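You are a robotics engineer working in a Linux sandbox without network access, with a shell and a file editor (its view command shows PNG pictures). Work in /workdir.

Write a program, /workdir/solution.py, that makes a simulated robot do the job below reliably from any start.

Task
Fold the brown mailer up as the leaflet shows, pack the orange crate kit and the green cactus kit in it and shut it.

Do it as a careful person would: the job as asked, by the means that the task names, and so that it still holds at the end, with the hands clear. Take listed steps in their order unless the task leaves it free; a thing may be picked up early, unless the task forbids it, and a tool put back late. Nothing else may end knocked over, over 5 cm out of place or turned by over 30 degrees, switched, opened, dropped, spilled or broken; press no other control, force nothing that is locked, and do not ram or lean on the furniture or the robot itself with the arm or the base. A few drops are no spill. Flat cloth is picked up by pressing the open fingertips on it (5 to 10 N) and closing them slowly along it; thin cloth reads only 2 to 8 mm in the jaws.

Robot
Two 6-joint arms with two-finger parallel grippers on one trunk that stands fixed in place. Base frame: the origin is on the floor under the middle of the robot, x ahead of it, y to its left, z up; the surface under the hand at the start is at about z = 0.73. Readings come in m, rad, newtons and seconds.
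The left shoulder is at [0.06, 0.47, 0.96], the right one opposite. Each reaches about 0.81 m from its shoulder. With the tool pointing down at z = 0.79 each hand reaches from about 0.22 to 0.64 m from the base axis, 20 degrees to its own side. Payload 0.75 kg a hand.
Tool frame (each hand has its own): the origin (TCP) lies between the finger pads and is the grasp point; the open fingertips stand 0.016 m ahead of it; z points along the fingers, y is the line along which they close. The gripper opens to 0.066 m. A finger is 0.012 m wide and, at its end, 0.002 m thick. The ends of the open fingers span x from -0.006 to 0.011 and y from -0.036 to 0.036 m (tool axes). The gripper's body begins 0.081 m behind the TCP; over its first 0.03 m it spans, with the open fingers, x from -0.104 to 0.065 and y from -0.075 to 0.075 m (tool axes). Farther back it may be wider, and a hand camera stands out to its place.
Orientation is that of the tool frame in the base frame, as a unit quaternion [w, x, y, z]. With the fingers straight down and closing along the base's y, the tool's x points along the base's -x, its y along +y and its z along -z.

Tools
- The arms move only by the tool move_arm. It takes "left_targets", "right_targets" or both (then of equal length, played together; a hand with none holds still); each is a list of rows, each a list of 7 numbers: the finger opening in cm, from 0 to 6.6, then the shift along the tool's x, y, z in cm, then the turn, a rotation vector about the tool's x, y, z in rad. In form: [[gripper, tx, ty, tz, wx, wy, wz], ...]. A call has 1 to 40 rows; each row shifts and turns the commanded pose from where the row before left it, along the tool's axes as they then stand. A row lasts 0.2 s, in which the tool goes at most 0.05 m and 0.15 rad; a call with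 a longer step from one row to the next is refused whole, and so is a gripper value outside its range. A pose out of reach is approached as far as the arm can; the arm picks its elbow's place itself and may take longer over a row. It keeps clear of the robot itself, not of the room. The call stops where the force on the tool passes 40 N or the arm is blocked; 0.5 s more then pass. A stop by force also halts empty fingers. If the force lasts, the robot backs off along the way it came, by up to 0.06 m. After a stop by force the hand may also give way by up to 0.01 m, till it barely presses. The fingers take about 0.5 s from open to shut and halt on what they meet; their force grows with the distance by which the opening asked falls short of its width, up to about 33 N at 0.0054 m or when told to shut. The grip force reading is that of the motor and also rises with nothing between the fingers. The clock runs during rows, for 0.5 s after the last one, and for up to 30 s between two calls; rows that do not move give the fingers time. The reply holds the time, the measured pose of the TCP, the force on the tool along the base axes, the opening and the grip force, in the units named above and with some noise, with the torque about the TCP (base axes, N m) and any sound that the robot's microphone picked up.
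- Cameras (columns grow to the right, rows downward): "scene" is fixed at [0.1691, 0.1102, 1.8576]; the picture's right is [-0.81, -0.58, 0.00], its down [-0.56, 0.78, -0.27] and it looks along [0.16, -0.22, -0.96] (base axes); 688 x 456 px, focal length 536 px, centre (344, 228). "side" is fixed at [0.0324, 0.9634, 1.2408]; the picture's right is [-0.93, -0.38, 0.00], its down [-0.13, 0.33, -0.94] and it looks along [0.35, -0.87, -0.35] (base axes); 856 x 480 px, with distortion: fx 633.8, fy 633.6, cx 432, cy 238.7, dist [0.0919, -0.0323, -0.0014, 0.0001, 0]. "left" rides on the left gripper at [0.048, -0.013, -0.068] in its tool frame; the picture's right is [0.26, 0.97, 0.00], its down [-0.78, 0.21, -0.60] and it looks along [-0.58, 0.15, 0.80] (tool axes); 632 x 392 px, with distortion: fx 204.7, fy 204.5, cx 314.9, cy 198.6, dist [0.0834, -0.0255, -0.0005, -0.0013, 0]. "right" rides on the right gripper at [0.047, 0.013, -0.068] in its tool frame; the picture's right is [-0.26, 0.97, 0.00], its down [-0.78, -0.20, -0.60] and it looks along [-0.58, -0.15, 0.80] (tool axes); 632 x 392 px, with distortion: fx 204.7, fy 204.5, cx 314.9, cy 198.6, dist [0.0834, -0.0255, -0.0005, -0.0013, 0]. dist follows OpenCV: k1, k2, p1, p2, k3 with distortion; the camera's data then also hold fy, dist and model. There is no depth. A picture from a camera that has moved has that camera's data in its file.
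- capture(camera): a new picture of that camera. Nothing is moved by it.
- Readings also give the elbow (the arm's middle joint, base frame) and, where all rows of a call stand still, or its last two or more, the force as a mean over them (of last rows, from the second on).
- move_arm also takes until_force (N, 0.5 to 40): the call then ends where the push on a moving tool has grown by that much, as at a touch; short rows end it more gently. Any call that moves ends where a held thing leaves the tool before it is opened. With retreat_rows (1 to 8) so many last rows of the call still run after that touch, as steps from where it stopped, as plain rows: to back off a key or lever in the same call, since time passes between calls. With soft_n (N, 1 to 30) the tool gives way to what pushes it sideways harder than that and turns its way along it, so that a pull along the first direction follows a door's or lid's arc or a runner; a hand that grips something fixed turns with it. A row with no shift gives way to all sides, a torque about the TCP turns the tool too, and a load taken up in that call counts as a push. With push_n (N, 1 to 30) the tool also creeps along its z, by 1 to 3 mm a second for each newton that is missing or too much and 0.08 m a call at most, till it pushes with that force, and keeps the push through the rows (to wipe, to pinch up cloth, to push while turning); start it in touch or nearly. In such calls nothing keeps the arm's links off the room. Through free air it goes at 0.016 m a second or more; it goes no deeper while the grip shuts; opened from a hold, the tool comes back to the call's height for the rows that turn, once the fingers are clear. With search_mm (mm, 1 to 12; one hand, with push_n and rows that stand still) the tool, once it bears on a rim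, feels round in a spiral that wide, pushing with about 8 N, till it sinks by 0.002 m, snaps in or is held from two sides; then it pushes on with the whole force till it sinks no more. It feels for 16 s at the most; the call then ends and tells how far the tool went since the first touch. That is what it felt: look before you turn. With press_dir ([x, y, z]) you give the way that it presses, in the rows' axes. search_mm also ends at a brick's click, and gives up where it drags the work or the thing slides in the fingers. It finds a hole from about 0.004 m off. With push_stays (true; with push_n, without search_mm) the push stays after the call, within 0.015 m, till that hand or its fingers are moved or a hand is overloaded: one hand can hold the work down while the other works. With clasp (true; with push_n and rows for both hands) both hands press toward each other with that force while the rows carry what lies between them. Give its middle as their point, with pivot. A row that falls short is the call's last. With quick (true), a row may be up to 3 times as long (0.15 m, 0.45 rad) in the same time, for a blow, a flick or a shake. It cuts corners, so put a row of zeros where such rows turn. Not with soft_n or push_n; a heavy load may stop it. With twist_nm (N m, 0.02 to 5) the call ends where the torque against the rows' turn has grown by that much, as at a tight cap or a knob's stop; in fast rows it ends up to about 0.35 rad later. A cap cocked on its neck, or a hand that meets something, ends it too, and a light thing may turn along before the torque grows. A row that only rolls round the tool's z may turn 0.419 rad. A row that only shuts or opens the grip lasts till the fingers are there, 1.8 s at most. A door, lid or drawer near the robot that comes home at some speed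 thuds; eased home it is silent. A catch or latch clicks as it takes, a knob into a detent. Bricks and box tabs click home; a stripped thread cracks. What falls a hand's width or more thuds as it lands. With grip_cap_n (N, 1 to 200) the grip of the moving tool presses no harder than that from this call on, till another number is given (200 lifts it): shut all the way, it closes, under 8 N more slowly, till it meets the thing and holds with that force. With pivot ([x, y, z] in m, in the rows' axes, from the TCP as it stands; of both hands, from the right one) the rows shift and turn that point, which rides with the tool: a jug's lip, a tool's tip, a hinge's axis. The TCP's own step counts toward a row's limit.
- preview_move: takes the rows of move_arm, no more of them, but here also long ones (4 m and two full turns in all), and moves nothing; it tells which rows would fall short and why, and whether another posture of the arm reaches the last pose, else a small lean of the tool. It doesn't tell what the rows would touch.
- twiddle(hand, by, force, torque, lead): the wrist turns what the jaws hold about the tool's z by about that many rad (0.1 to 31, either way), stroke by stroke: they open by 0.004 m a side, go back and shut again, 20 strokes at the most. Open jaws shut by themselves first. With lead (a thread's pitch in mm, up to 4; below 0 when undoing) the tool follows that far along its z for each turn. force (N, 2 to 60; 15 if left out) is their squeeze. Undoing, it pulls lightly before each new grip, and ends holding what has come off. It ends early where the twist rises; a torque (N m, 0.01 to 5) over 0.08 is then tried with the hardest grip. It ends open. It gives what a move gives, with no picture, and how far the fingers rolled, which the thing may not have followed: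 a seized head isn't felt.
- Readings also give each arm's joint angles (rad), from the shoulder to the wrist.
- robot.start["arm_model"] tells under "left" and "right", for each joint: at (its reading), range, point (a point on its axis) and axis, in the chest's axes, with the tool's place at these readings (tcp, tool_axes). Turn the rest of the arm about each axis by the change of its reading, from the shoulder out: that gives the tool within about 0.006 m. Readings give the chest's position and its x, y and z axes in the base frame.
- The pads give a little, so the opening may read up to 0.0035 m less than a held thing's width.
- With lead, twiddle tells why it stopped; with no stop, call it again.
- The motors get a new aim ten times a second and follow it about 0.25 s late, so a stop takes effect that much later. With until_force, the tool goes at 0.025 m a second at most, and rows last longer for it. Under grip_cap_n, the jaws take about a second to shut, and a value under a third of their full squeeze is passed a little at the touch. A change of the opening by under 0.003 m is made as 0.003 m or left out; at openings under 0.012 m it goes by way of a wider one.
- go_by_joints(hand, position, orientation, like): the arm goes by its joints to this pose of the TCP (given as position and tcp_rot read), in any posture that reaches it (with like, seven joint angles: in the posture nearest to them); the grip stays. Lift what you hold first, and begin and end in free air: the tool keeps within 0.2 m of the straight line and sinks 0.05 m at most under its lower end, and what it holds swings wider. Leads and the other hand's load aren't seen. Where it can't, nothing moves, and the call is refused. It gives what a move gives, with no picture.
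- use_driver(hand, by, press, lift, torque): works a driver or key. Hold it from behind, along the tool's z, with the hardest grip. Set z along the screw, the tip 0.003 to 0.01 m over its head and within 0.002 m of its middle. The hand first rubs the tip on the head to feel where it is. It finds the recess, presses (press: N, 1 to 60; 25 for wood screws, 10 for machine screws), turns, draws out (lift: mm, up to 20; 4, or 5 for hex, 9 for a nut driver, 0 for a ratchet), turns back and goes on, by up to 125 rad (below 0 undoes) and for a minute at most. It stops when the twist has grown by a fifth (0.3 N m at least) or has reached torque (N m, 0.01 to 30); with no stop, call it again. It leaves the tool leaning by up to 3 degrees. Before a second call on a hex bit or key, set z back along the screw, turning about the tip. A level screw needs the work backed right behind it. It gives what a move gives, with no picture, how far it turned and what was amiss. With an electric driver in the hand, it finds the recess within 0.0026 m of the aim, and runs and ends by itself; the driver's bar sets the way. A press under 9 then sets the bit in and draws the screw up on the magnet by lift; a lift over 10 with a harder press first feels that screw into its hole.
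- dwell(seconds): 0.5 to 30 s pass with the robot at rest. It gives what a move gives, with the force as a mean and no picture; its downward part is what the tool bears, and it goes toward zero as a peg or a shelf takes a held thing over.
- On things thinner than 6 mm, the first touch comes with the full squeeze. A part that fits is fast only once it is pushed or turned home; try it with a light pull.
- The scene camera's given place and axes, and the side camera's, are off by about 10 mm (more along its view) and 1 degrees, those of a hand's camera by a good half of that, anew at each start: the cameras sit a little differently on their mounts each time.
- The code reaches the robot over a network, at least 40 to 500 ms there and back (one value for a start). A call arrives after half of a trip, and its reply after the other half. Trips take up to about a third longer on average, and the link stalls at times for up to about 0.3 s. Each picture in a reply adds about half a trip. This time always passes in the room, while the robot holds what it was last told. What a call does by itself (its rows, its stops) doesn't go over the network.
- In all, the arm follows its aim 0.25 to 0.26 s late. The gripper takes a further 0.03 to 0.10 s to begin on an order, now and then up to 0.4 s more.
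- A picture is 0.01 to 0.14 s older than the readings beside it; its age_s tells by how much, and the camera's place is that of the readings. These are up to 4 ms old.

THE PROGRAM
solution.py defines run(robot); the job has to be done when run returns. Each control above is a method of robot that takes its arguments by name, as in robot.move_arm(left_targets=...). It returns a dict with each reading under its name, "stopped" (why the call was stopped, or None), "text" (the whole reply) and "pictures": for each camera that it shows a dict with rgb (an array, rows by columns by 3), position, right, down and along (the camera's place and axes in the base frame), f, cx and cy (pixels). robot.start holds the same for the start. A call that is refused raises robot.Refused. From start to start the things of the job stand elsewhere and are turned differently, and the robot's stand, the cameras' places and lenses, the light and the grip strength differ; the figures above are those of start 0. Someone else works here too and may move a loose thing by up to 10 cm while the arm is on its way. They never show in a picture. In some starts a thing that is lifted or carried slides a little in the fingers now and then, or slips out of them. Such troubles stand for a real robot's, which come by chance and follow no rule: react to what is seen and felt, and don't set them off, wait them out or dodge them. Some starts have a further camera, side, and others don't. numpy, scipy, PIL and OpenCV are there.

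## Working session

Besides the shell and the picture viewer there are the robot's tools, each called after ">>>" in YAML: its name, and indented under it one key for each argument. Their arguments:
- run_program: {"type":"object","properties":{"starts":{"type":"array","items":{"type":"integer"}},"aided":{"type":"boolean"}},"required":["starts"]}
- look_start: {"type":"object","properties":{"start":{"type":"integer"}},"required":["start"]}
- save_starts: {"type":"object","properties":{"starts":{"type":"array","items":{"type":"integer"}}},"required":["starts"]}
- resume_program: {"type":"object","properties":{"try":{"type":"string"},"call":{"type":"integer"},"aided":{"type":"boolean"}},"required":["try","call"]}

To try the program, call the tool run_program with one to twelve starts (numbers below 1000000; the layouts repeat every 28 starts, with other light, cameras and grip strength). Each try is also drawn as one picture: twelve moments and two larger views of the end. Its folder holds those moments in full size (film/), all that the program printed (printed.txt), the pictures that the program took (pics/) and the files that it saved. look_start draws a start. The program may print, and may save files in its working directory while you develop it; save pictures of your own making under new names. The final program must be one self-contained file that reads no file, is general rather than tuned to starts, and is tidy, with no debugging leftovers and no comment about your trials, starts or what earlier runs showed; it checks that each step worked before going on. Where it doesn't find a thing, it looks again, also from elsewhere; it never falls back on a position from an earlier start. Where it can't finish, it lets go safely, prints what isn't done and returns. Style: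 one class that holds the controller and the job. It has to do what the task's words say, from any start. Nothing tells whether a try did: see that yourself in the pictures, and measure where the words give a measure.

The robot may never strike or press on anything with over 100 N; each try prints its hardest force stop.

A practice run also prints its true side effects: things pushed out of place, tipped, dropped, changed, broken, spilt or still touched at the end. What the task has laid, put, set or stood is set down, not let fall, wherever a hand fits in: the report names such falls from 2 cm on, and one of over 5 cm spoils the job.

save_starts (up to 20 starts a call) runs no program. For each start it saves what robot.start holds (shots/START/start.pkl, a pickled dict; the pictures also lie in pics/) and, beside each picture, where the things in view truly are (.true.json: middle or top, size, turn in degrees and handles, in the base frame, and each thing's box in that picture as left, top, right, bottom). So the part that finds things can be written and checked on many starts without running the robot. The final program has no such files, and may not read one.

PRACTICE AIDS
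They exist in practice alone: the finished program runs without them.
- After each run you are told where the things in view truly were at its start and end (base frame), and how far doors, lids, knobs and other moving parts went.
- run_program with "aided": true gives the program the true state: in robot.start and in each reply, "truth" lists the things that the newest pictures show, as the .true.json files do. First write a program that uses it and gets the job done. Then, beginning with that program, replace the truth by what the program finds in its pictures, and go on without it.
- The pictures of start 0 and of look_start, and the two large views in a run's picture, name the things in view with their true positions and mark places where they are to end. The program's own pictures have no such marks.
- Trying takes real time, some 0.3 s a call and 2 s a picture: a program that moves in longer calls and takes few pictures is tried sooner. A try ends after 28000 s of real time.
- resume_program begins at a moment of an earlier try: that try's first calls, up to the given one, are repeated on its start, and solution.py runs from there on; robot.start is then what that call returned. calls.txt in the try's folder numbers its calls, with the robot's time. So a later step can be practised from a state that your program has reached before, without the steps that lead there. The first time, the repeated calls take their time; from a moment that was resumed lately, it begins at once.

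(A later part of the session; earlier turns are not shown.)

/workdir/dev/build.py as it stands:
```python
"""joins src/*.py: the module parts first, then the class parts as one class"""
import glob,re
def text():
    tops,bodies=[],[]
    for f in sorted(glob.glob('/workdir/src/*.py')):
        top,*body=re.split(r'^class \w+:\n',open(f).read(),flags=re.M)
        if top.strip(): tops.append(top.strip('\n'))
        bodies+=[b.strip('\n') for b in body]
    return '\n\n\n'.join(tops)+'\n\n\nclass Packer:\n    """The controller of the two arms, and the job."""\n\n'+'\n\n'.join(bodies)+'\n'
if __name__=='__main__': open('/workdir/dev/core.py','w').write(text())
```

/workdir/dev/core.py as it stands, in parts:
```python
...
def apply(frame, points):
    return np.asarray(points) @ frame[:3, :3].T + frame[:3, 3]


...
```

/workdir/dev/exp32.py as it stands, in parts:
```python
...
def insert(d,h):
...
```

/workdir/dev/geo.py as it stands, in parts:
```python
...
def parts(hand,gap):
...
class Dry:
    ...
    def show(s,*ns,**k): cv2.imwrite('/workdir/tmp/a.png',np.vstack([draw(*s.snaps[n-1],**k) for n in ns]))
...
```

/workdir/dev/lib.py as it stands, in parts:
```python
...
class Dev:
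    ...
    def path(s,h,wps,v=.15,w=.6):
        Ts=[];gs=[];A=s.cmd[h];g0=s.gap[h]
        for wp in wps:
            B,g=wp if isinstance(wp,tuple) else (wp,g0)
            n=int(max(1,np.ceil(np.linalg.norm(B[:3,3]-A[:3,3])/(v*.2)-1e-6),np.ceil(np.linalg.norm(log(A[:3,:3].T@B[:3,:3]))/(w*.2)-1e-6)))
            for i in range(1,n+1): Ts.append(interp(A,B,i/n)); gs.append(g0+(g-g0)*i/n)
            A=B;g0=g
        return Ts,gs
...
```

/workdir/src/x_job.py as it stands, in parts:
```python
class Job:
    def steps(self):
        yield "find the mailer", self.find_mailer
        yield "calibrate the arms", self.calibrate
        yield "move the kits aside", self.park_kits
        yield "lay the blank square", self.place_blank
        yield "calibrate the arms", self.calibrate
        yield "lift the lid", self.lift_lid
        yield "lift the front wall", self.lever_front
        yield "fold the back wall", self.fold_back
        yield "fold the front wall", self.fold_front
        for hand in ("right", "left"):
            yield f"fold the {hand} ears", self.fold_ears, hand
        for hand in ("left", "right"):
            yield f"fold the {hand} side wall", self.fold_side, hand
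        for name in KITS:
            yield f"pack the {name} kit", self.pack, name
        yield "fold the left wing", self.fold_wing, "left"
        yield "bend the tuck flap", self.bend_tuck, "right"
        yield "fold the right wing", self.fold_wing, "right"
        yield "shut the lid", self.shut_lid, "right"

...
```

```bash
cd /workdir; cat src/q_kits.py src/v_lid.py
```

```text
# Where the kits wait: to the left of the blank, or, from the right hand, where the left one can take over.
PARKING = {"left": [(0.345, 0.29), (0.345, 0.41), (0.345, 0.47)], "right": [(0.36, 0.02), (0.35, 0.08), (0.42, -0.03)]}


# Ways to take a kit: how the hand is tilted along it, how far toward its near end (mm), how skewed and how leaned.
PLAIN_WAYS = [(tilt, 0, 0, 0) for tilt in (13, -13, 25, -25)]
FAR_WAYS = sorted(product((-25, -31, -37, -43), (8, 16), (0, 9, -9, 17, -17), (0, 8, -8)),
                  key=lambda way: norm(np.divide(way, (20, 30, 18, 9))))


def kit_grasp(tilt, end, skew, lean):
    """The fingertips on a kit's long sides, in its frame: as they hold it, and as they come down around it."""
    point, tool = mm(0, end - 0.2 * tilt, 7), facing(90, 90 - tilt, 180)
    return pose(point, tool), pose(point, turn(2, skew) @ turn(1, lean) @ tool)


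class Kits:
    def grasps(self, hand, kit, ways=PLAIN_WAYS[:1]):
        """Of these ways to take a kit, those that the hand manages: the kit's frame, the grasp and the approach."""
        every = [(kit @ pose(rotation=turn(2, half)), *kit_grasp(*way)) for way in ways for half in (0, 180)]
        return [one for one in every if all(self.at_ease(hand, raised(one[0] @ one[2], up)) for up in (0, 60))]

    def find_kit(self, name, hand, near):
        """Where a hand's camera sees a kit that should be near a pose; its frame is turned about like that one."""
        likeness, kit = match_kit(name, self.view(hand), near, 0.04)
        expect(likeness > 0.28, f"the {name} kit is not where it was")
        return min(kit, kit @ pose(rotation=turn(2, 180)), key=lambda k: apart(k, near)[1])

    def locate_kit(self, name):
        """Where a kit lies. If that is not known, searches the table, with the left hand elsewhere should it hide it."""
        if name in self.kits:
            return self.kits[name]
        best, found = 0.2, None
        for place, camera in product((None, *ASIDE), ("scene", *HANDS)):
            if place and camera == "scene":
                self.step_aside("left", place=place)
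            likeness, kit = match_kit(name, self.view(camera), pose([0.48, 0.14, TABLE]), (0.245, 0.42))
            self.note_down(f"{camera[0]}{likeness:.2f}")
            if likeness > max(best, 0.42 if self.latched and apart(kit, self.mailer())[0] < 0.16 else 0):
                best, found = likeness, kit
            if best > 0.38:
                break
        expect(found is not None, f"the {name} kit is not to be seen")
        self.kits[name] = found
        return found

    def in_box(self, name):
        """Where a kit is seen lying on the floor of the box; or None."""
        floor = self.mailer() @ pose([0, 0, CARD])
        for camera in ("scene", *HANDS):
            likeness, kit = match_kit(name, self.view(camera), floor, 0.06)
            if likeness > 0.2 and np.all(np.abs((inv(floor) @ kit)[:2, 3]) < mm(60, 35)):
                self.note_down(f"{camera} {likeness:.2f} {(inv(floor) @ kit)[:2, 3] * 1000}")
                return kit
        return None

    def take(self, hand, name, kit, grasp, approach):
        """Takes a kit from the table, after a last look from just above it."""
        self.fly(gap=OPEN, rest=1, **{hand: [raised(kit @ approach, height) for height in (110, -45 / approach[2, 2])]})
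        del self.kits[name]
        seen = self.find_kit(name, hand, kit)
        expect(apart(seen, kit)[1] < 0.4, f"the {name} kit has been turned")
        self.move(speed=0.08, rest=1, **{hand: [raised(seen @ approach, 28), seen @ approach]})
        self.seize(hand, name, grasp)
        self.move(speed=0.1, **{hand: raised(seen @ approach, 30)})

    def seize(self, hand, name, grasp):
        self.grip(hand, 0, 14)
        expect(self.holds(hand, name), f"the jaws missed the {name} kit")
        self.held = hand, name, grasp

    def holds(self, hand, name):
        return abs(self.readings[hand + "_finger_gap"] - KITS[name][1]) < 0.005

    def set_down(self, hand, name, frame):
        """Lowers a kit straight onto its place and opens the jaws a little."""
        self.move(speed=0.08, rest=2, **{hand: raised(frame, -1)})
        expect(self.holds(hand, name), f"the {name} kit slipped out")
        self.grip(hand, KITS[name][1] + 0.007)
        self.held = None

    def put_away(self):
        """After a mishap: sets a kit that is still in the jaws down on a free place."""
        (hand, name, grasp), self.held = self.held, None
        if self.holds(hand, name):
            put = self.parking(hand, name, grasp)
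            self.move(speed=0.1, **{hand: raised(self.goal[hand][0], max(TABLE + 0.1 - self.tip(hand)[2, 3], 0) * 1000)})
            self.fly(**{hand: [raised(put @ grasp, 95), raised(put @ grasp, 30)]})
            self.set_down(hand, name, put @ grasp)
            self.kits[name] = put

    def parking(self, hand, name, grasp):
        """A free place for a kit that this hand reaches, and from which the left one can take it again."""
        other = self.kits.get(next(k for k in KITS if k != name))
        places = [p for p in PARKING[hand] if other is None or norm(other[:2, 3] - p) > 0.115]
        puts = [pose([*p, TABLE + 0.001], turn(2, yaw)) for p in places for yaw in (-90, -135, -45, 180, 0, 135, 45, 90)]
        put = next((p for p in puts if self.at_ease(hand, p @ grasp) and self.grasps("left", p)), None)
        expect(put is not None, f"there is no place for the {name} kit")
        return put

    def park(self, name):
        """Brings a kit to the left hand's side of the table, clear of the blank."""
        for _ in range(9):
            kit = self.locate_kit(name)
            if kit[1, 3] > 0.26 and 0.3 < kit[0, 3] < 0.4 and self.grasps("left", kit):
                return True
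            hand, kit, grasp, approach = next(((h, *one) for ways in (PLAIN_WAYS, *zip(FAR_WAYS)) for h in HANDS
                                               for one in self.grasps(h, kit, ways)), [None] * 4)
            expect(hand, f"the {name} kit is out of reach")
            put = self.parking(hand, name, grasp)
            self.take(hand, name, kit, grasp, approach)
            # The things on the mat stand higher than the kit is carried: the way leads round its corner.
            corner = min(put[0, 3], kit[0, 3]), np.clip(min(kit[1, 3], 0.14), 0.0, put[1, 3]), TABLE
            turned = [pose(corner, between(kit, put, share)[:3, :3]) for share in (0.5, 0.75, 0.25, 1)]
            way = [max(turned, key=lambda k: self.at_ease(hand, k @ grasp))] if kit[0, 3] > 0.37 and put[1, 3] > 0.14 else []
            self.fly(**{hand: [raised(k @ grasp, 32) for k in way + [put]]})
            self.set_down(hand, name, put @ grasp)
            self.lift(hand, by=90)
            self.kits[name] = put
            if hand == "right":
                self.step_aside(hand)
        return False

    def park_kits(self):
        self.step_aside(*HANDS)
        far = {name: norm((self.locate_kit(name) - self.shoulder["left"])[:2, 3]) for name in KITS}
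        return all(self.park(name) for name in sorted(KITS, key=far.get))

    def bring_box(self):
        """Pushes the finished tray by a side wall, should it no longer stand within both hands' easy reach."""
        way = PACKING_AT - self.state[PART["mailer"]][:2]
        if norm(way) > 0.025:
            hand = "right" if way[1] > 0 else "left"
            self.hold_rim(hand)
            self.drag(hand, PACKING_AT)
            self.leave_rim(hand)
            self.stand_by(hand)

    def berth(self, name):
        """Where a kit belongs: lengthwise from front to back, with room for the tuck in front of it."""
        return self.mailer() @ pose(mm(KITS[name][3], 7, 3))

    def aligned(self, kit):
        """A kit's frame, turned about like the box, and the left hand's grasp on it."""
        return min(self.grasps("left", kit), key=lambda one: apart(one[0], self.mailer())[1])[:2]

    def fetch(self, name):
        """Brings a kit from the table to above its berth. Returns the grasp."""
        self.bring_box()
        expect(self.park(name), f"the {name} kit cannot be reached")
        kit, grasp = self.aligned(self.kits[name])
        self.take("left", name, kit, grasp, grasp)
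        self.tried.add(name)
        self.fly(rest=1, left=[self.beside("left", self.berth(name) @ grasp, 190, *by) for by in ((-15, 30), (-40, 88))])
        expect(self.holds("left", name), f"the {name} kit slipped out")
        likeness, kit = match_kit(name, self.look()[1], self.tip("left") @ inv(grasp), 0.016)
        self.note_down(f"held {likeness:.2f} {(grasp @ inv(self.tip('left')) @ kit)[:2, 3] * 1000}")
        if likeness > 0.42:
            grasp = pose([0, -(grasp @ inv(self.tip("left")) @ kit)[1, 3], 0]) @ grasp
        self.fly(left=self.beside("left", self.berth(name) @ grasp, 0, -22, 85))
        self.move(speed=0.08, left=self.berth(name) @ grasp @ pose(mm(0, 0, -55)))
        return grasp

    def reseat(self, name, kit):
        """Takes a kit up that lies in the box, and brings it to just above its berth. Returns the grasp."""
        kit, grasp = self.aligned(kit)
        self.fly(gap=KITS[name][1] + 0.011, left=[self.beside("left", kit @ grasp, *by) for by in ((170, -40, 110), (0, -10, 85))])
        self.move(speed=0.08, rest=1, left=[kit @ grasp @ pose(mm(0, 0, -55)), kit @ grasp])
        self.seize("left", name, grasp)
        self.move(speed=0.05, left=[raised(place @ grasp, 9) for place in (kit, self.berth(name))])
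        return grasp

    def seated(self, name, kit):
        return kit is not None and (inv(self.mailer()) @ kit)[1, 3] - KITS[name][0] / 2 > -0.049

    def pack(self, name):
        """Lays a kit on the floor of the box."""
        kit = self.in_box(name) if name in self.tried else None
        if self.seated(name, kit):
            return True
        grasp = self.fetch(name) if kit is None else self.reseat(name, kit)
        put = self.berth(name) @ grasp
        self.set_down("left", name, put)
        self.move(speed=0.1, left=[put @ pose(mm(0, 0, -50)), self.beside("left", put, 0, -35, 85)])
        self.fly(left=self.beside("left", put, 170, -50, 110))
        self.stand_by("left")
        self.look()
        return self.seated(name, self.in_box(name))
class Lid:
    def hold_rim(self, hand):
        """Stands two fingertips on a finished side wall, in place of the other hand's."""
        if OTHER[hand] in self.on_rim:
            self.leave_rim(OTHER[hand])
            self.fly(**{OTHER[hand]: self.spot(OTHER[hand], (170, -40, 140), 180, 55, 120)})
        if hand in self.on_rim:
            return
        self.fly(gap=0.045, **{hand: [self.spot(hand, (170, -40, 140), 180, 55, 120),
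                                      self.spot(hand, (111, -16, 102), 176, 50, 180)]})
        self.look()
        rim = self.spot(hand, (86, -16, 67), 176, 50, 180)
        self.move(speed=0.06, **{hand: [self.beside(hand, rim, 2, 0, 8), rim, (rim, None, [0, 0, -17])]})
        self.on_rim.add(hand)

    def leave_rim(self, hand):
        rim = self.goal[hand][0]
        self.on_rim.discard(hand)
        self.move(speed=0.1, **{hand: [rim, self.beside(hand, rim, 45, -5, 40)]})

    def fold_wing(self, hand):
        """Folds a wing so far against the lid that it comes back square."""
        wing = own(hand, "wing")

        def at(x, ahead, gap):
            return self.nip(hand, "lid", (x, 186), 208, lift=ahead - gap / 2), gap / 1000

        self.hold_rim(OTHER[hand])
        if self.fold[wing] < 25:
            self.fly(gap=0.04, **{hand: self.spot(hand, (190, 20, 190), 180, 60, 20)})
            self.crease(hand, "wing", (113, 186), 245, 1, 85, 44)
        self.fly(gap=0.056, **{hand: at(150, 25, 56)[0]})
        self.look("lid", wing)
        expect(self.fold[wing] > 20, "the wing did not stay bent")
        ahead = 42 * np.sin(rad(min(self.fold[wing], 75))) - 6
        keys = [(100, max(ahead, 29), 56), (78, 40, 56), (58, 38, 56), (54, 36, 40), (44, 29, 32), (42, 18, 21)]
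        self.move(speed=0.12, **{hand: [at(145, ahead, 56), at(125, ahead, 56)]})
        self.move(speed=0.06, rest=2, **{hand: [at(*key) for key in keys + [(42, 6, 8)]]})
        self.move(speed=0.05, **{hand: [at(*key) for key in keys[:0:-1] + [(100, 42, 56), (140, 42, 56)]]})
        self.fold[wing] = 89
        self.stand_by(hand)
        self.look("lid", wing)
        return self.fold[wing] > 76

    def bend_tuck(self, hand):
        self.hold_rim(OTHER[hand])
        self.fly(gap=0.04, **{hand: self.spot(hand, (190, 20, 210), 180, 45, 90)})
        self.crease(hand, "tuck", (55, 258), 190, -1, 108, 58)
        self.stand_by(hand)
        self.look("lid", "tuck")
        return self.fold["tuck"] > 42

    def astride(self, hand, middle, lean, gap, force=(0, 0)):
        """A key frame with the jaws across the lid's hinge line; their middle and the force are given as (y, z)."""
        frame = self.spot(hand, (22, *middle), 90, 90 - lean, -90) @ pose(rotation=turn(1, -25))
        return frame, gap / 1000, self.toward(hand, [0, *force])

    def tuck_in(self, hand):
        """Cages the lid's front corner between the fingertips and swings it down until the tuck is behind the wall."""
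        start = 180 - self.fold["back"] - self.fold["lid"]

        def lean(slope):
            return np.interp(slope, [16, 35, 50, 80, 98], [18, 24, 20, 5, -4])

        def key(slope, along, ahead, gap, inward=0.0, forward=0.0):
            front = along * ray(180 - slope) + ahead * ray(270 - slope)
            force = forward * ray(270 - slope) - inward * unit(front)
            return self.astride(hand, HINGE + front + gap / 2 * ray(lean(slope)), lean(slope), gap, force)

        def caged(slope):
            ahead = 40 * np.cos(rad(90 - slope - lean(slope))) - 1.5
            radius = np.interp(slope, [14, 35], [103, 101])
            return key(slope, np.sqrt(radius ** 2 - ahead ** 2), ahead, 40, 2.5, np.interp(slope, [60, 80], [2.3, 1.3]))

        self.fly(gap=0.062, **{hand: [self.spot(hand, (160, 30, 240), 180, 50, 0), key(start, 162, 33, 62)[0]]})
        self.move(speed=0.06, **{hand: [key(start, 134, 35, 62), key(start, 112, 42, 62, 1.5),
                                        key(start, 94, 40, 62, 2.5), caged(start)]})
        self.fold["tuck"] = 118
        self.look("tuck")
        expect(self.fold["tuck"] > 75, "the fingertip slipped off the tuck")
        for slopes in np.array_split(np.linspace(start, 14, 10)[1:], 3):
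            self.move(speed=0.06, **{hand: [caged(slope) for slope in slopes]})
            self.fold["lid"] = 90 - slopes[-1]
            expect(self.lag(hand) < 0.02, "the lid does not swing down")
        self.move(speed=0.05, **{hand: [self.on_lid(hand, 14, 10, 52, 2), self.on_lid(hand, 12, 6, 66, 2)]})

    def on_lid(self, hand, slope, lean, gap, force):
        """A key frame with the rear fingertip on the lid."""
        rear = HINGE + 69 * ray(180 - slope) + 1.5 * ray(90 - slope)
        return self.astride(hand, rear - gap / 2 * ray(lean), lean, gap, (0, -force))

    def covered(self, view):
        """Whether the front of the box looks even from above: neither its dark inside nor a white kit shows."""
        strip = np.dstack(np.meshgrid(np.linspace(-0.06, 0.06, 40), np.linspace(-0.046, -0.026, 8), 0.066))
        light = sample(view["rgb"], pixels(view, apply(view["back"] @ self.mailer(), strip))).mean(-1)
        dark, bright = np.percentile(light, (10, 90))
        self.note_down(f"covered {bright / dark:.2f}")
        return bright < 1.6 * dark

    def shut_lid(self, hand):
        holder = OTHER[hand]
        if self.fold["lid"] < 70:
            self.hold_rim(holder)
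            self.tuck_in(hand)
            self.leave_rim(holder)
        else:
            self.fly(gap=OPEN, **{hand: [self.spot(hand, (160, -20, 180), 180, 80, 0), self.on_lid(hand, 30, 3, 66, 0)[0]]})
        self.move(speed=0.05, rest=2, **{hand: [self.on_lid(hand, 0, 3, 66, 4), self.on_lid(hand, 0, 3, 66, 10)]})
        home = (self.tip(hand) - self.goal[hand][0])[2, 3] < 0.0045
        self.lift(hand, by=80)
        self.stand_by(hand, holder)
        self.fold.update(lid=90, tuck=90)
        if self.covered(self.look("lid", "tuck")[0]):
            return home or self.fold["lid"] > 86
        self.fold.update(lid=48, tuck=60)
        self.last_seen = dict(self.fold)
        self.look("lid", "tuck")
        return False
```

```bash
cd /workdir; cat dev/DRY; cat dev/dry.py | head -170; cat solution.py
```

```text
#!/bin/bash
python3 /workdir/dev/build.py; python3 /workdir/dev/dry.py "$@" 2>&1 | sed -E 's/ [lr].f[+-]\/[a-z]+=[-0-9]+//g' | awk '(NF>4) || /Error|Stop|pulled/' | cut -c1-170
"""dry run of the whole job: python3 dev/dry.py start first last"""
import sys,os,json,glob; sys.path.insert(0,'/workdir/dev')
from geo import *
import traceback
import core; core.match_kit=lambda n,v,a,r:(0,a)
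class D(Dry,Packer):
    def grip(s,h,g,cap=200):
        s.goal[h]=(s.goal[h][0],g,s.goal[h][2]); s.heard+='click' if s.clicky else ''
        s.readings[h+'_finger_gap']=g if g else .009 if traceback.extract_stack()[-2].name=="clamp_side" else s.width if cap<50 else .002; return s.readings[h+'_finger_gap']
    clicky=False; width=.009
    def tamp(s,h): s.clicky=True; Packer.tamp(s,h); s.clicky=False
    def look(s,*n): return [None]*3
    def lag(s,h): return 0
    def locate_kit(s,n): s.width=KITS[n][1]; return s.kits[n]
    def find_kit(s,n,h,near): return near
    def in_box(s,n): return s.berth(n)
    def covered(s,v): return True
    def ease_ear(s,h): s.fold['back']=88
    def take(s,h,n,k,g,a):
        if abs(a[2,2])<.92 or apart(g,a)[1]>.01: print('   pulled',h,n,k[:2,3]*1000,'slope',round(np.degrees(np.arcsin(-g[2,2]))),'end',round(g[1,3]*1000),'askew',round(np.degrees(apart(g,a)[1])))
        Packer.take(s,h,n,k,g,a)
    def resync(s,h): pass
    def view(s,h): return None
    def slide(s,h,by): s.last=h; return Packer.slide(s,h,by)
    def calibrate(s):
        for l,r in zip(*map(s.viewpoints,HANDS)): s.fly(gap=OPEN,left=l,right=r)
        print('   views',[int((s.viewpoints(h)[0]-s.spot(h,*VIEWS[0],WORK))[1,3]*1000) for h in HANDS],int((s.mailer()-WORK)[1,3]*1000))
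        return True
    def find_mailer(s): s.step_aside(*HANDS); return True
    def withdraw(s): raise SystemExit('withdraw')
    def probe(s,t):
        if 'mishap' in t: print(t)
for n in map(int,sys.argv[1].split(',')):
    d=D(R0(n)); d.verbose=bool(os.environ.get('V'))
    T={t['name']:t for f in glob.glob(f'/workdir/shots/{n}/pics/*.true.json') for t in json.load(open(f))['things']}
    m=T['brown mailer']; d.begin(*m['centre'][:2],m['yaw'])
    for k in KITS:
        t=next(t for a,t in T.items() if a.startswith(k)); d.kits[k]=pose([*t['centre'][:2],TABLE],turn(2,t['yaw']-90))
    for i,(what,*step) in enumerate(d.steps()):
        if int(sys.argv[2])<=i<=int(sys.argv[3]):
            KITS_PARKED[:]=[1]*(3<=i<13); r=d.rows; d.attempt(what,*step); print(f'== {n}: {i} {what} {(d.rows-r)*.2:.0f}s')
    if os.environ.get('SHOW'): d.show(*map(int,os.environ['SHOW'].split(',')))
import sys; sys.path.insert(0,'/workdir/dev')
from run import *
def run(robot):
    Aided(robot).main()
```

```bash
cd /workdir; cat dev/geo.py | head -150; W=200 dev/DR 21 9 12 'CACTI|KIT'
```

```text
"""dry run: kinematics and clearances of the job's paths, no simulator"""
import pickle,os
from core import *
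import core
from scipy.spatial import cKDTree
np.set_printoptions(precision=1,suppress=True,linewidth=190)
def boxpts(x,y,z,step=8):
    g=[np.linspace(a,b,max(2,int((b-a)/step)+1)) for a,b in(x,y,z)]
    P=np.stack(np.meshgrid(*g),-1).reshape(-1,3)
    return P[np.any([np.isin(P[:,i],(g[i][0],g[i][-1])) for i in range(3)],0)]
def parts(hand,gap):
    out={}
    for s,n in((1,'f+'),(-1,'f-')):
        P=[]
        for d in np.r_[0:30:2,30:98:5]:
            w=4.8+min(d,75)*.31; t=2+min(d,75)*.39
            for u in np.linspace(-1,1,5):
                P+= [(u*w,s*gap*500,-d),(u*max(4.8,w*.45),s*(gap*500+t),-d)]
        out[n]=np.array(P)
    out['rail']=boxpts((-23,17),(-75,75),(-131,-97))
    out['d405']=np.vstack([boxpts((-110,-62),(-22,22),(-166,-100)),boxpts((-62,-20),(-15,15),(-150,-125))])
    out['cam']=boxpts((34,60),np.array((-12,12))+13*SIDE[hand],(-104,-80))
    out['body']=boxpts((-25,25),(-30,30),(-230,-131),12)
    return {k:v/1000 for k,v in out.items()}
def panel_pts(name,step=.003):
    o=np.array(PANELS[name][3],np.float32)/1000; lo,hi=o.min(0),o.max(0)
    G=np.stack(np.meshgrid(*[np.linspace(a,b,int((b-a)/step)+2) for a,b in zip(lo,hi)]),-1).reshape(-1,2)
    G=G[[cv2.pointPolygonTest(o*1000,tuple(map(float,g*1000)),True)>-.1 for g in G]]
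    return np.c_[G,np.full(len(G),.0015)]
PP={n:panel_pts(n) for n in PANELS}; TREES={n:cKDTree(p) for n,p in PP.items()}
OBST=[('CACTI',(.419,.154,.73),(.62,.7,.778)),('KIT',(.3,.262,.73),(.39,.5,.748))]; KITS_PARKED=[]
def clear(hand,T,gap,M,fold,lim=8,skip=()):
    res={}; F=panel_frames(fold)
    W=np.vstack([apply(M@F[n],corners(n,0)) for n in PANELS]); W=W[W[:,2]<.778]; d=np.minimum(W[:,0]-.419,W[:,1]-.154).max()*1000
    if d>-3: res['card','CACTI']=-d
    for k,P in parts(hand,gap).items():
        W=apply(T,P)
        if k[0]!='f':
            z=(W[:,2].min()-TABLE)*1000
            if z<lim: res[k,'table']=z
        for nm,lo,hi in OBST:
            d=np.linalg.norm(np.maximum(np.maximum(np.array(lo)-W,W-np.array(hi)),0),axis=1).min()*1000
            if d<10 and (nm=='CACTI' or KITS_PARKED): res[k,nm]=d
        d=np.hypot(np.maximum(W[:,0]-.18,0),np.maximum(W[:,2]-.835,0)).min()*1000
        if d<lim+5: res[k,'plate']=d
        for n in PANELS:
            if n in skip or (k[0]=='f' and np.allclose(F[n],np.eye(4))): continue
            d=TREES[n].query(apply(inv(M@F[n]),W),distance_upper_bound=.03)[0].min()*1000-1.5
            if d<(lim if k[0]!='f' else lim/2): res[k,n]=d
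    return res
def hands_apart(A,B):
    a,b=[np.vstack([apply(T,p) for p in parts(h,g).values()]) for h,(T,g) in zip(HANDS,(A,B))]
    return cKDTree(a).query(b)[0].min()*1000
def draw(items,M,fold,views=((-90,35),(0,10),(-90,90)),size=520,scale=1000,centre=(0,.02,.08)):
    ims=[]; F=panel_frames(fold)
    for az,el in views:
        e=np.array([np.cos(rad(az))*np.cos(rad(el)),np.sin(rad(az))*np.cos(rad(el)),np.sin(rad(el))]); r=np.array([-np.sin(rad(az)),np.cos(rad(az)),0]); u=np.cross(e,r)
        px=lambda P:np.round(np.c_[(P-centre)@r,-(P-centre)@u]*scale+size/2).astype(np.int32)
        im=np.full((size,size,3),255,np.uint8)
        for n in PANELS: cv2.polylines(im,[px(apply(F[n],corners(n,.0015)))],True,(30,90,160),1,cv2.LINE_AA)
        for h,T,g in items:
            for k,P in parts(h,g).items(): cv2.polylines(im,[cv2.convexHull(px(apply(inv(M)@T,P)))],True,(200,0,0) if h=='left' else (0,130,0),1,cv2.LINE_AA)
        ims.append(im)
    return np.hstack(ims)
class R0:
    class Refused(Exception): pass
    def __init__(s,n): s.start=pickle.load(open(f'/workdir/shots/{n%28}/start.pkl','rb'))
class Dry:
    """mixin: replaces motion and sight"""
    verbose=True
    def begin(s,x,y,yaw): s.state[-3:]=x,y,rad(yaw); s.rows=0; s.n=0; s.cmd={}; s.snaps=[]
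    def p(s,*a): print(*a)
    def move(s,speed=.2,spin=.65,rest=0,free=False,**paths):
        import traceback
        extra={k:paths.pop(k) for k in list(paths) if k not in HANDS}
        rows={h:s.sampled(h,p if isinstance(p,list) else [p],speed,spin) for h,p in paths.items()}
        N=max(map(len,rows.values())); s.rows+=N+rest+3; s.n+=1; worst={}; msg=[]; hh=ca=1e3; lo={h:np.full(6,9.) for h in rows}; hi={h:-lo[h] for h in rows}; jump=0
        for i in range(N):
            for h,r in rows.items():
                s.goal[h]=T,g,f=r[min(i,len(r)-1)]; q=inverse(inv(s.shoulder[h])@T,s.joints[h]); jump=max(jump,np.abs(q-s.joints[h]).max()); s.joints[h]=s.planned[h]=q
                lo[h]=np.minimum(lo[h],q); hi[h]=np.maximum(hi[h],q)
                s.cmd[h]=leaned(s.shoulder[h]@forward(q+GIVE*(forward(q)[1].T@f))[0],s.shoulder[h][:3,3]),g
                for k,d in clear(h,T,g,s.mailer(),s.fold).items(): worst[(h[0],)+k]=min(d,worst.get((h[0],)+k,99))
            hh=min(hh,hands_apart(*[s.goal[h][:2] for h in HANDS]))
            if hh<70 and len(s.cmd)==2: ca=min(ca,hands_apart(*[s.cmd[h] for h in HANDS]))
        for h in rows:
            if lo[h][2]<.55: msg.append(f'{h} REACH q3={lo[h][2]:.2f}')
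            if lo[h][4]<.26 and hi[h][4]>-.26: msg.append(f'{h} SING q5={lo[h][4]:.2f}..{hi[h][4]:.2f}')
            if hi[h][1]>1.14: msg.append(f'{h} Q2LIM {hi[h][1]:.2f}')
            if hi[h][4]>2.1 or lo[h][4]<-1.75: msg.append(f'{h} Q5LIM')
            for j in(3,5):
                if max(hi[h][j],-lo[h][j])>2.9: msg.append(f'{h} Q{j+1}LIM {lo[h][j]:.2f}..{hi[h][j]:.2f}')
        if jump>.45: msg.append(f'JUMP {jump:.2f}')
        if hh<20 or ca<12: msg.append(f'HANDS {hh:.0f} cmd {ca:.0f}')
        st=[f'{f.name}:{f.lineno}' for f in traceback.extract_stack()[:-1] if f.name not in('<module>','run','attempt','fly')][-2:]
        c=' '.join(f"{a}.{b}/{''.join(w[0] for w in n.split()) if ' ' in n else n}={d:.0f}" for (a,b,n),d in worst.items())
        if s.verbose or msg or c: print(s.n,'>'.join(st),''.join(h[0] for h in rows),N,*msg,c)
        s.snaps.append(([(h,*s.goal[h][:2]) for h in HANDS],s.mailer(),dict(s.fold)))
        return True
    def tip(s,hand,joints=None,state=None): return s.shoulder[hand]@forward(s.joints[hand] if joints is None else joints)[0]
    def show(s,*ns,**k): cv2.imwrite('/workdir/tmp/a.png',np.vstack([draw(*s.snaps[n-1],**k) for n in ns]))
def cloud(hand,T,gap,every=3): return np.vstack([apply(T,p[::every]) for p in parts(hand,gap).values()])
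def card(M,fold,raised=True):
    F=panel_frames(fold); P=[apply(M@F[n],PP[n][::2]) for n in PANELS if not np.allclose(F[n],np.eye(4))]
    return np.vstack(P) if P else np.zeros((0,3))
def kin_margin(d,h,T):
    q=inverse(inv(d.shoulder[h])@T,np.array([0,0,1.5,0,1.,0]))
    return min((q[2]-.55)*100,(1.15-q[1])*200,(abs(q[4])-.26)*100,(2.1-q[4])*100,(2.9-abs(q[5]))*100,(2.9-abs(q[3]))*100)
def search_holder(d,h,others,folds,ranges,n=1500,gap=0,top=5,z=3):
    """others: (pose,gap) of the other hand; folds: fold dicts; ranges: x,y,az,slope,roll"""
    o='left' if h=='right' else 'right'; M=d.mailer()
    TH=cKDTree(np.vstack([cloud(o,k[0],k[1]) for k in others])); C=np.vstack([card(M,f) for f in folds]+[np.full((1,3),9.)]); TC=cKDTree(C)
    PS=parts(h,gap); P=np.vstack([p[::3] for p in PS.values()]); B=np.vstack([p[::3] for k,p in PS.items() if k[0]!='f'])
    def score(v):
        T=d.spot(h,(v[0],v[1],z),*v[2:]); k=kin_margin(d,h,T)
        if k<0: return (k,k,0,0,0)
        W=apply(T,P); b=apply(T,B)
        s=(k+15,TH.query(W,distance_upper_bound=.06)[0].min()*1000-8,TC.query(W,distance_upper_bound=.06)[0].min()*1000,min((b[:,2].min()-TABLE)*1000,np.hypot(np.maximum(W[:,0]-.18,0),np.maximum(W[:,2]-.835,0)).min()*1000))
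        return (min(s),*s)
    R=np.array(ranges,float); rng=np.random.default_rng(0); V=rng.uniform(R[:,0],R[:,1],(n//2,5)); S=[score(v) for v in V]
    for it in range(10):
        best=np.argsort([-s[0] for s in S])[:12]; N=np.clip(V[rng.choice(best,n//20)]+rng.normal(0,1,(n//20,5))*(R[:,1]-R[:,0])*.06,R[:,0],R[:,1])
        V=np.vstack([V,N]); S+=[score(v) for v in N]
    shown=[]
    for i in np.argsort([-s[0] for s in S]):
        if all(np.abs((V[i]-u)/(R[:,1]-R[:,0]+1e-6)).max()>.25 for u in shown):
            shown.append(V[i]); print(np.round(V[i]),'min,kin+15,hand-8,card,table',np.round(S[i]))
            if len(shown)>=top: break
def best_orientation(d,h,point,fold,ranges,other=None,touch=(),n=500,gap=0,near=None):
    """orientation with most clearance; fingers may touch the panels in `touch`"""
    M=d.mailer(); F=panel_frames(fold); PS=parts(h,gap)
    def tree(names): return cKDTree(np.vstack([apply(M@F[k],PP[k]) for k in names if not np.allclose(F[k],np.eye(4))]+[np.full((1,3),9.)]))
    TA=tree(PANELS); TF=tree([k for k in PANELS if k not in touch]); TH=cKDTree(cloud(*other)) if other else None
    B=np.vstack([p[::2] for k,p in PS.items() if k[0]!='f']); Fi=np.vstack([p[::2] for k,p in PS.items() if k[0]=='f'])
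    def score(v):
        T=d.spot(h,point,*v); k=kin_margin(d,h,T); b=apply(T,B); f=apply(T,Fi)
        s=(k+12,TA.query(b,distance_upper_bound=.05)[0].min()*1000,TF.query(f,distance_upper_bound=.05)[0].min()*1000+12,(b[:,2].min()-TABLE)*1000,TH.query(b,distance_upper_bound=.06)[0].min()*1000-8 if TH else 99)
        return (min(min(s),25)-(0 if near is None else .08*norm(v-near)),*s)
    R=np.array(ranges,float); rng=np.random.default_rng(0); V=rng.uniform(R[:,0],R[:,1],(n//2,3)); S=[score(v) for v in V]
    for it in range(8):
        best=np.argsort([-s[0] for s in S])[:6]; N=np.clip(V[rng.choice(best,n//16)]+rng.normal(0,1,(n//16,3))*(R[:,1]-R[:,0])*.04,R[:,0],R[:,1])
        V=np.vstack([V,N]); S+=[score(v) for v in N]
    i=np.argmax([s[0] for s in S]); print(np.round(point),np.round(V[i]),'kin+12,body,finger+12,table,hand-8',np.round(S[i][1:])); return V[i]
== 21: 9 fold the right ears 46s
32 fold_ears:1693>fold_ear:1710 l 2 l.cam/CACTI=0
33 fold_ears:1693>fold_ear:1712 l 2 l.cam/CACTI=1
42 fold_ears:1693>fold_ear:1714 l 5 l.rail/CACTI=9
== 21: 10 fold the left ears 43s
63 fold_side:1957>raise_side:1744 l 3 l.f+/CACTI=8 l.f-/CACTI=8 l.rail/CACTI=2 l.rail/KIT=8
64 fold_side:1957>raise_side:1745 l 17 l.f+/CACTI=9 l.f-/CACTI=9 l.rail/CACTI=3 l.rail/KIT=8
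72 stand_walls:1834>hold_upright:1799 r 17 r.d405/plate=0 r.rail/plate=0 r.body/plate=0 r.d405/table=-45 r.cam/plate=0
73 stand_walls:1834>hold_upright:1802 r 3 r.rail/plate=0 r.d405/table=-90 r.d405/plate=0 r.cam/plate=0 r.body/plate=0 r.rail/table=-1 r.body/table=-10
74 stand_walls:1834>hold_upright:1804 r 34 r.rail/table=-1 r.rail/plate=0 r.d405/table=-90 r.d405/plate=0 r.cam/plate=0 r.body/table=-10 r.body/plate=0
78 stand_walls:1837>hold_upright:1799 r 12 right REACH q3=0.20 right Q2LIM 1.55 right Q5LIM 
79 stand_walls:1837>hold_upright:1802 r 3 right REACH q3=0.20 right Q2LIM 1.61 right Q5LIM r.cam/table=-16 r.cam/rw=8
80 stand_walls:1837>hold_upright:1804 r 34 right REACH q3=0.20 right Q2LIM 1.61 right Q5LIM r.cam/table=-16 r.cam/rw=8
88 fold_side:1968>roll_over:1885 lr 5 HANDS 4 cmd 10 l.d405/lid=2 l.d405/lw=2
91 latch:1936>rock:1903 l 5 HANDS 3 cmd 11 l.d405/lid=2 l.d405/lw=2
96 latch:1936>rock:1903 l 5 HANDS 5 cmd 11 l.d405/lid=3 l.d405/tuck=6 l.d405/lw=3
101 latch:1936>rock:1903 l 5 HANDS 4 cmd 12 l.d405/lid=3 l.d405/tuck=3 l.d405/lw=8
106 latch:1936>rock:1903 l 5 HANDS 4 cmd 12 l.d405/lid=3 l.d405/tuck=3 l.d405/lw=8
111 latch:1936>rock:1903 l 5 HANDS 5 cmd 12 l.d405/lid=3 l.d405/tuck=3
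116 latch:1936>rock:1903 l 5 HANDS 4 cmd 12 l.d405/lid=3 l.d405/tuck=3 l.d405/lw=8
121 latch:1936>rock:1903 l 5 HANDS 5 cmd 12 l.d405/lid=3 l.d405/tuck=3
126 latch:1936>rock:1903 l 5 HANDS 4 cmd 12 l.d405/lid=3 l.d405/tuck=3 l.d405/lw=8
== 21: 11 fold the left side wall 148s
== 21: 12 fold the right side wall 107s
```

```bash
cd /workdir; W=220 dev/DR 21 3 12 'CACTI|KIT'; diff src_112/s_sides.py src/s_sides.py | head -150; head -4 src_112/r_walls.py
```

```text
== 21: 3 lay the blank square 7s
== 21: 4 calibrate the arms 16s
== 21: 5 lift the lid 44s
== 21: 6 lift the front wall 27s
== 21: 7 fold the back wall 23s
== 21: 8 fold the front wall 22s
== 21: 9 fold the right ears 53s
102 fold_ears:1693>fold_ear:1710 l 2 l.cam/CACTI=0
103 fold_ears:1693>fold_ear:1712 l 2 l.cam/CACTI=2
113 fold_ears:1693>fold_ear:1714 l 4 l.rail/CACTI=7
== 21: 10 fold the left ears 42s
133 fold_side:1957>raise_side:1744 l 3 l.f+/CACTI=8 l.f-/CACTI=8 l.rail/CACTI=2 l.rail/KIT=8
134 fold_side:1957>raise_side:1745 l 17 l.f+/CACTI=9 l.f-/CACTI=9 l.rail/CACTI=3 l.rail/KIT=8
158 fold_side:1968>roll_over:1885 lr 5 HANDS 4 cmd 10
161 latch:1936>rock:1903 l 5 HANDS 3 cmd 11
166 latch:1936>rock:1903 l 5 HANDS 5 cmd 11
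171 latch:1936>rock:1903 l 5 HANDS 4 cmd 12
176 latch:1936>rock:1903 l 5 HANDS 4 cmd 12
181 latch:1936>rock:1903 l 5 HANDS 5 cmd 12
186 latch:1936>rock:1903 l 5 HANDS 4 cmd 12
191 latch:1936>rock:1903 l 5 HANDS 5 cmd 12
196 latch:1936>rock:1903 l 5 HANDS 4 cmd 12
== 21: 11 fold the left side wall 136s
== 21: 12 fold the right side wall 107s
7c7,10
<             return self.spot(hand, (x, 0, max(z, 3)), 180, 45, 90)
---
>             return self.spot(hand, (x, -16, max(z, 3)), 180, 45, 90)
> 
>         def edge():
>             return self.on(hand, "inner", (220, 0, 0), {})[2]
10d12
<         first = under(0, 0, 13, 54)
12c14
<             if self.on(hand, "inner", (220, 0, 0), {})[2] < 13:
---
>             if edge() < 9:
14,15c16,17
<                 self.pry(hand, self.swinger(hand, "inner", 0, 90), 62, 56, 12)
<                 self.flat.discard(inner)
---
>                 self.pry(hand, self.swinger(hand, "inner", -14, 90), 62, 56, 11)
>                 self.flat -= set(flap)
17,20c19,21
<                 self.fly(gap=OPEN, **{hand: self.spot(hand, (250, 0, 65), 180, 55, 90)})
<                 self.look(inner)
<         expect(self.on(hand, "inner", (220, 0, 0), {})[2] >= 13, "the side flap's edge did not come up")
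<         self.flat -= set(flap)
---
>                 self.fly(gap=OPEN, **{hand: self.spot(hand, (250, -16, 65), 180, 55, 90)})
>                 self.look(outer, inner)
>         expect(edge() >= 9, "the side flap's edge did not come up")
22c23,24
<         self.fly(gap=0, **{hand: [self.spot(hand, (250, 0, 55), 180, 55, 90), self.beside(hand, first, 28, 0, 0)]})
---
>         first = under(0, 0, np.clip(edge() - 7, 6, 13), 54)
>         self.fly(gap=0, **{hand: [self.spot(hand, (250, -16, 55), 180, 55, 90), self.beside(hand, first, 28, 0, 0)]})
24c26
<                                         under(40, 8, 30, 38), under(60, 8, 28, 38), under(80, 8, 28, 38)]})
---
>                                         under(40, 8, 30, 38), under(60, 8, 30, 38), under(84, 8, 34, 38)]})
28c30
<                                       self.spot(hand, (255, -10, 90), 180, 50, 90)]})
---
>                                       self.spot(hand, (255, -16, 90), 180, 50, 90)]})
30c32,35
<         expect(self.fold[outer] >= 18, "the side flap did not come up")
---
>         expect(self.side_raised(hand), "the side flap did not come up")
> 
>     def side_raised(self, hand):
>         return self.angle(hand, "outer") >= 18 and self.angle(hand, "top") + self.angle(hand, "inner") >= 4
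58c63
<         self.fly(gap=0.057, **{hand: [self.spot(hand, (225, -10, 115), 180, 60, 90), self.spot(hand, (215, 0, 70), 180, 47, 90)]})
---
>         self.fly(gap=0.057, **{hand: [self.spot(hand, (225, -16, 115), 180, 60, 90), self.spot(hand, (215, -16, 70), 180, 47, 90)]})
85a91,100
>     def ease_ear(self, hand):
>         """Lets the back wall give a little: with its ear on the floor it leans into the inner wall's way."""
>         stop = pose(self.tip(hand)[:3, 3], self.goal[hand][0][:3, :3])
>         for rise in range(14):
>             self.move(**{hand: (raised(stop, rise), 0, self.toward(hand, [1, 0, -5]) * [-1, -1, 1])})
>             self.probe("eased")
>             if (self.tip(hand) - stop)[2, 3] > 0.0026:
>                 break
>         self.fold["back"] = 88
> 
113c128
<         frame = self.spot(hand, (x, np.interp(slope, [46, 57, 85], [8, -16, -9]), z), 180, slope, 90)
---
>         frame = self.spot(hand, (x, np.interp(slope, [57, 85], [-16, -9]), z), 180, slope, 90)
137,138c152,154
<         self.move(speed=0.08, **{hand: [self.behind_side(hand, *key) for key in (
<             (70, 50, 13, 1.5), (82, 54, 14, 2), (91, 57, 16, 2.5))]})
---
>         share = 0 if self.latched else 0.7
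>         keys = [self.behind_side(hand, *key) for key in ((70, 50, 13, 1.5), (82, 54, 14, 2), (91, 57, 16, 2.5))]
>         self.move(speed=0.08, **self.braced(hand, *keys, share=share))
139a156,160
>         if not self.latched:
>             self.fold[own(hand, "outer")] = 88
>             self.look()
>             self.move(speed=0.05, **self.braced(hand, self.behind_side(hand, 91, 57, 16, 2.8), share=share))
>             self.probe("up")
144c165
<             self.move(speed=0.04, spin=0.3, **{hand: [self.astride_side(hand, *key) for key in keys]})
---
>             self.move(speed=0.04, spin=0.3, **self.braced(hand, *[self.astride_side(hand, *key) for key in keys], share=share))
211c232
<         self.hold_floor(holder, 15 if first else 24, -17, 68, SIDES_AT, 0.008 if first else 0.02)
---
>         self.hold_floor(holder, 15 if first else 24, -17, 68, SIDE_AT[hand], 0.008 if first else 0.02)
213,214c234,235
<         if self.angle(hand, "outer") < 18:
<             self.raise_side(hand)
---
>         if self.side_raised(hand):
>             self.fly(gap=0.057, **{hand: self.spot(hand, (255, -16, 90), 180, 50, 90)})
216c237
<             self.fly(gap=0.057, **{hand: self.spot(hand, (255, -10, 90), 180, 50, 90)})
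---
>             self.raise_side(hand)
224a246,247
>         if first:
>             self.ease_ear(holder)
236c259
<             self.carry(hand, SIDES_AT if first else PACKING_AT)
---
>             self.carry(hand, SIDE_AT[holder] if first else PACKING_AT)
# Where the box stands for its walls, for rolling its sides and for packing: each is limited by the arms' reach.
WALLS_AT, EARS_AT, SIDES_AT, PACKING_AT = (0.387, -0.05), (0.4, -0.04), (0.397, -0.028), (0.365, -0.015)
# Pushing the lid over from behind. By the back wall's angle: the fingertip's radius, azimuth, slope and roll.
PUSH = np.array([(42, 104, 189, 14, 24), (60, 90, 196, 16, 22), (80, 72, 201, 22, 24), (100, 60, 202, 23, 24),
```

```bash
cd /workdir; cp src/x_job.py tmp/x_job.bak; sed -i 's/for hand in ("left", "right"):/for hand in ("right", "left"):/' src/x_job.py; W=220 dev/DR 21 3 11 'HANDS' | tail -14; cp tmp/x_job.bak src/x_job.py; cat src/m_motion.py
```

```text
181 latch:1936>rock:1903 r 5 HANDS 5 cmd 14 r.card/CACTI=-35
182 latch:1936>rock:1905 r 1 HANDS 10 cmd 19 r.card/CACTI=-35
183 latch:1936>rock:1907 r 1 HANDS 20 cmd 28 r.card/CACTI=-35
186 latch:1936>rock:1903 r 5 HANDS 4 cmd 14 r.card/CACTI=-35
187 latch:1936>rock:1905 r 1 HANDS 10 cmd 18 r.card/CACTI=-35
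188 latch:1936>rock:1907 r 1 HANDS 20 cmd 26 r.card/CACTI=-35
191 latch:1936>rock:1903 r 5 HANDS 5 cmd 14 r.card/CACTI=-35
192 latch:1936>rock:1905 r 1 HANDS 10 cmd 19 r.card/CACTI=-35
193 latch:1936>rock:1907 r 1 HANDS 20 cmd 28 r.card/CACTI=-35
196 latch:1936>rock:1903 r 5 HANDS 4 cmd 14 r.card/CACTI=-35
197 latch:1936>rock:1905 r 1 HANDS 10 cmd 18 r.card/CACTI=-35
198 latch:1936>rock:1907 r 1 HANDS 20 cmd 26 r.card/CACTI=-35
199 fold_side:1969>latch:1938 r 3 HANDS 20 cmd 32 r.card/CACTI=-35
== 21: 11 fold the right side wall 138s
class Motion:
    def setup_arms(self):
        self.readings = self.robot.start
        model = self.readings["arm_model"]
        self.shoulder = {h: pose(np.add(self.readings["chest position"], model[h]["point"][1])) for h in HANDS}
        self.joints = {}
        self.trail = {h: np.array([STICK, -STICK]) for h in HANDS}    # behind the aim, either way
        self.way = {h: np.zeros(6) for h in HANDS}
        self.note(self.readings)
        self.aim = {h: self.read_tcp(h) for h in HANDS}
        self.goal = {h: (self.tip(h), OPEN, np.zeros(3)) for h in HANDS}
        self.planned = dict(self.joints)

    def note(self, reply):
        self.readings = reply
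        for h in HANDS:
            read = np.delete(reply[h + "_joint angles"], 2) * [SIDE[h], 1, 1, SIDE[h], 1, SIDE[h]]
            self.joints[h] = inverse(inv(self.shoulder[h]) @ self.read_tcp(h) @ pose(FINGERTIP), read)

    def read_tcp(self, hand):
        w, x, y, z = self.readings[hand + "_tcp_rot"]
        return pose(self.readings[hand + "_position"], Rotation.from_quat([x, y, z, w]).as_matrix())

    def tip(self, hand, joints=None, state=None):
        """Where the fingertips' middle truly is."""
        offset, stand, _ = (self.state if state is None else state)[PART[hand]].reshape(3, 6)
        return self.shoulder[hand] @ nudge(stand) @ forward((self.joints[hand] if joints is None else joints) + offset)[0]

    def sampled(self, hand, keys, speed, spin):
        """The way through the key frames (pose, opening, force), cut into rows."""
        rows, last = [], self.goal[hand]
        for key in keys:
            key = key if isinstance(key, tuple) else (key,)
            frame = key[0]
            gap = key[1] if len(key) > 1 and key[1] is not None else last[1]
            force = np.array(key[2], float) if len(key) > 2 else np.zeros(3)
            distance, angle = apart(last[0], frame)
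            count = int(np.ceil(max(distance / speed / 0.2, angle / spin / 0.2, norm(force - last[2]) / 8, 0.5)))
            for share in np.arange(1, count + 1) / count:
                rows.append((between(last[0], frame, share), last[1] + share * (gap - last[1]),
                             last[2] + share * (force - last[2])))
            last = (frame, gap, force)
        return rows

    def aims(self, hand, rows):
        """What to command so that the soft, sticking joints follow these rows."""
        shoulder, q, way = self.shoulder[hand], self.planned[hand], self.way[hand]
        offset, stand, _ = self.state[PART[hand]].reshape(3, 6)
        for frame, gap, force in rows:
            wanted = inverse(inv(shoulder @ nudge(stand)) @ frame, q + offset) - offset
            load = GIVE * (forward(wanted)[1].T @ force)
            way = np.clip(way + wrap(wanted - q) / 0.002, -1, 1)
            q = wanted
            up, down = self.trail[hand]
            trail = (up + down) / 2 + way * (up - down) / 2
            aim = leaned(shoulder @ forward(q + load + trail)[0], shoulder[:3, 3])
            yield aim @ pose(-FINGERTIP), gap, q, way

    def move(self, speed=0.2, spin=0.65, rest=0, free=False, grip=None, **paths):
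        """Plays the hands' paths together; a path that is not played in full is an error."""
        rows = {h: self.sampled(h, p if isinstance(p, list) else [p], speed, spin) for h, p in paths.items()}
        count = max(map(len, rows.values())) + rest
        plans = {h: list(self.aims(h, r + r[-1:] * (count - len(r)))) for h, r in rows.items()}
        still = {h: (self.aim[h], self.goal[h][1]) for h in HANDS}
        for h in plans:
            self.goal[h], self.planned[h], self.way[h] = rows[h][-1], *plans[h][-1][2:]
        whole = self.play([still | {h: plans[h][i][:2] for h in plans} for i in range(count)], list(plans), grip)
        if not whole:
            for h in HANDS if self.readings["stopped"] else plans:
                self.aim[h], self.planned[h] = self.read_tcp(h), self.joints[h]
                self.goal[h] = (self.tip(h), self.goal[h][1], np.zeros(3))
            raise RuntimeError(self.readings["stopped"] or "a pose is out of reach")
        for h in plans if free else ():
            _, _, q, way = plans[h][-1]
            error = np.clip(wrap(q - self.joints[h]), -0.01, 0.01) * (STICK > 0)
            self.trail[h] += 0.35 * error * np.array([way > 0.9, way < -0.9])

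    def play(self, stations, hands, grip):
        """Commands these poses and openings in turn.

        Card that slides out from between the jaws is no reason to give up, nor is a single force stop:
        much of the force that is read is the joints' own friction. Nor is a row that falls a little short.
        """
        options, excuses = {} if grip is None else {"grip_cap_n": grip}, "left the tool|force on the tool"
        while stations:
            table, leads_to = {h: [] for h in hands}, []
            for i, station in enumerate(stations):
                sizes = [apart(self.aim[h], station[h][0]) for h in hands]
                parts = int(np.ceil(max(max(d / 0.049, a / 0.148, 0.5) for d, a in sizes)))
                if len(leads_to) + parts > 40:
                    break
                leads_to += [i] * parts
                for h in hands:
                    start, (end, gap) = self.aim[h], station[h]
                    for share in np.arange(1, parts + 1) / parts:
                        here = between(start, end, share)
                        step = inv(self.aim[h]) @ here
                        table[h].append([min(max(gap * 100, 0), 6.6), *step[:3, 3] * 100, *rotvec(step[:3, :3])])
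                        self.aim[h] = here
            reply = self.robot.move_arm(**{h + "_targets": t for h, t in table.items()}, **options)
            self.note(reply)
            self.heard += reply["text"]
            stop = re.search(rf"row (\d+).*({excuses})", reply["stopped"] or "")
            if stop:
                self.aim = {h: self.read_tcp(h) for h in HANDS}
                for h in hands if "force" in stop[2] else ():
                    self.resync(h)
                stations, hands, options = stations[leads_to[min(int(stop[1]), len(leads_to)) - 1]:], HANDS, {}
                excuses = "left the tool" if "force" in stop[2] else excuses
                continue
            short = [h for h in hands if f"{h} hand out of reach" in reply["text"]]
            misses = [float(miss) for miss in re.findall(r"short by (\d+\.\d+) m", reply["text"])]
            if reply["stopped"] or not all([self.resync(h) for h in short]) or sum(misses) > 0.02:
                return False
            stations = stations[leads_to[-1] + 1:]
        return True

    def grip(self, hand, gap, cap=200):
        """Works the jaws alone and waits for them. Returns their opening."""
        self.goal[hand] = (self.goal[hand][0], gap, self.goal[hand][2])
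        self.play([{h: (self.aim[h], self.goal[h][1]) for h in HANDS}] * 2, [hand], cap)
        return self.readings[hand + "_finger_gap"]

    def resync(self, hand):
        """Has the robot take up a hand's pose anew, so that what it commands is again what is reckoned with here."""
        try:
            self.note(self.robot.go_by_joints(hand=hand, position=list(self.readings[hand + "_position"]),
                                              orientation=list(self.readings[hand + "_tcp_rot"]),
                                              like=list(self.readings[hand + "_joint angles"])))
        except self.robot.Refused:
            return False
        self.aim[hand] = self.read_tcp(hand)
        return True

    def lag(self, hand):
        return apart(self.tip(hand), self.goal[hand][0])[0]

    def at_ease(self, hand, frame, bend=0.35):
        """Whether the arm takes this pose well within its limits, with the gripper off the robot's plate."""
        q = inverse(inv(self.shoulder[hand]) @ frame)
        return (q[1] < 1.11 and 0.58 < q[2] < 2.85 and bend < q[4] < 2.0 and max(abs(q[3]), abs(q[5])) < 2.8
                and plate_room(frame)[0] > 0.01)

    def reaching(self, hand, point, roll, steepest):
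        """The steepest pose, pointing away from the shoulder, that takes the fingertips to a point; or None."""
        x, y, _ = point - self.shoulder[hand][:3, 3]
        frames = (pose(point, facing(np.degrees(np.arctan2(y, x)), slope, roll * SIDE[hand]))
                  for slope in range(steepest, 44, -2))
        return next((frame for frame in frames if self.at_ease(hand, frame, 0.2)), None)
```

```bash
cd /workdir; python3 dev/build.py; cat > tmp/hh.py <<'E'
import sys; sys.argv=['x','21','3','11']
sys.path.insert(0,'/workdir/dev')
import io,contextlib
with contextlib.redirect_stdout(io.StringIO()):
    exec(open('/workdir/dev/dry.py').read())
for n in (158,161,171):
    items,M,fold=d.snaps[n-1]
    (h1,T1,g1),(h2,T2,g2)=items
    res=[]
    for a,P in parts(h1,g1).items():
        t=cKDTree(apply(T1,P))
        for b,Q in parts(h2,g2).items():
            res.append((round(t.query(apply(T2,Q))[0].min()*1000),a,b))
    print(n,sorted(res)[:5])
d.show(161)
E
python3 tmp/hh.py
```

```text
158 [(26, 'rail', 'rail'), (62, 'f-', 'rail'), (70, 'rail', 'f-'), (72, 'rail', 'body'), (74, 'body', 'rail')]
161 [(3, 'rail', 'rail'), (46, 'body', 'rail'), (48, 'rail', 'body'), (49, 'rail', 'f-'), (51, 'f-', 'rail')]
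171 [(4, 'rail', 'rail'), (47, 'rail', 'body'), (49, 'body', 'rail'), (51, 'f-', 'rail'), (52, 'rail', 'f-')]
```

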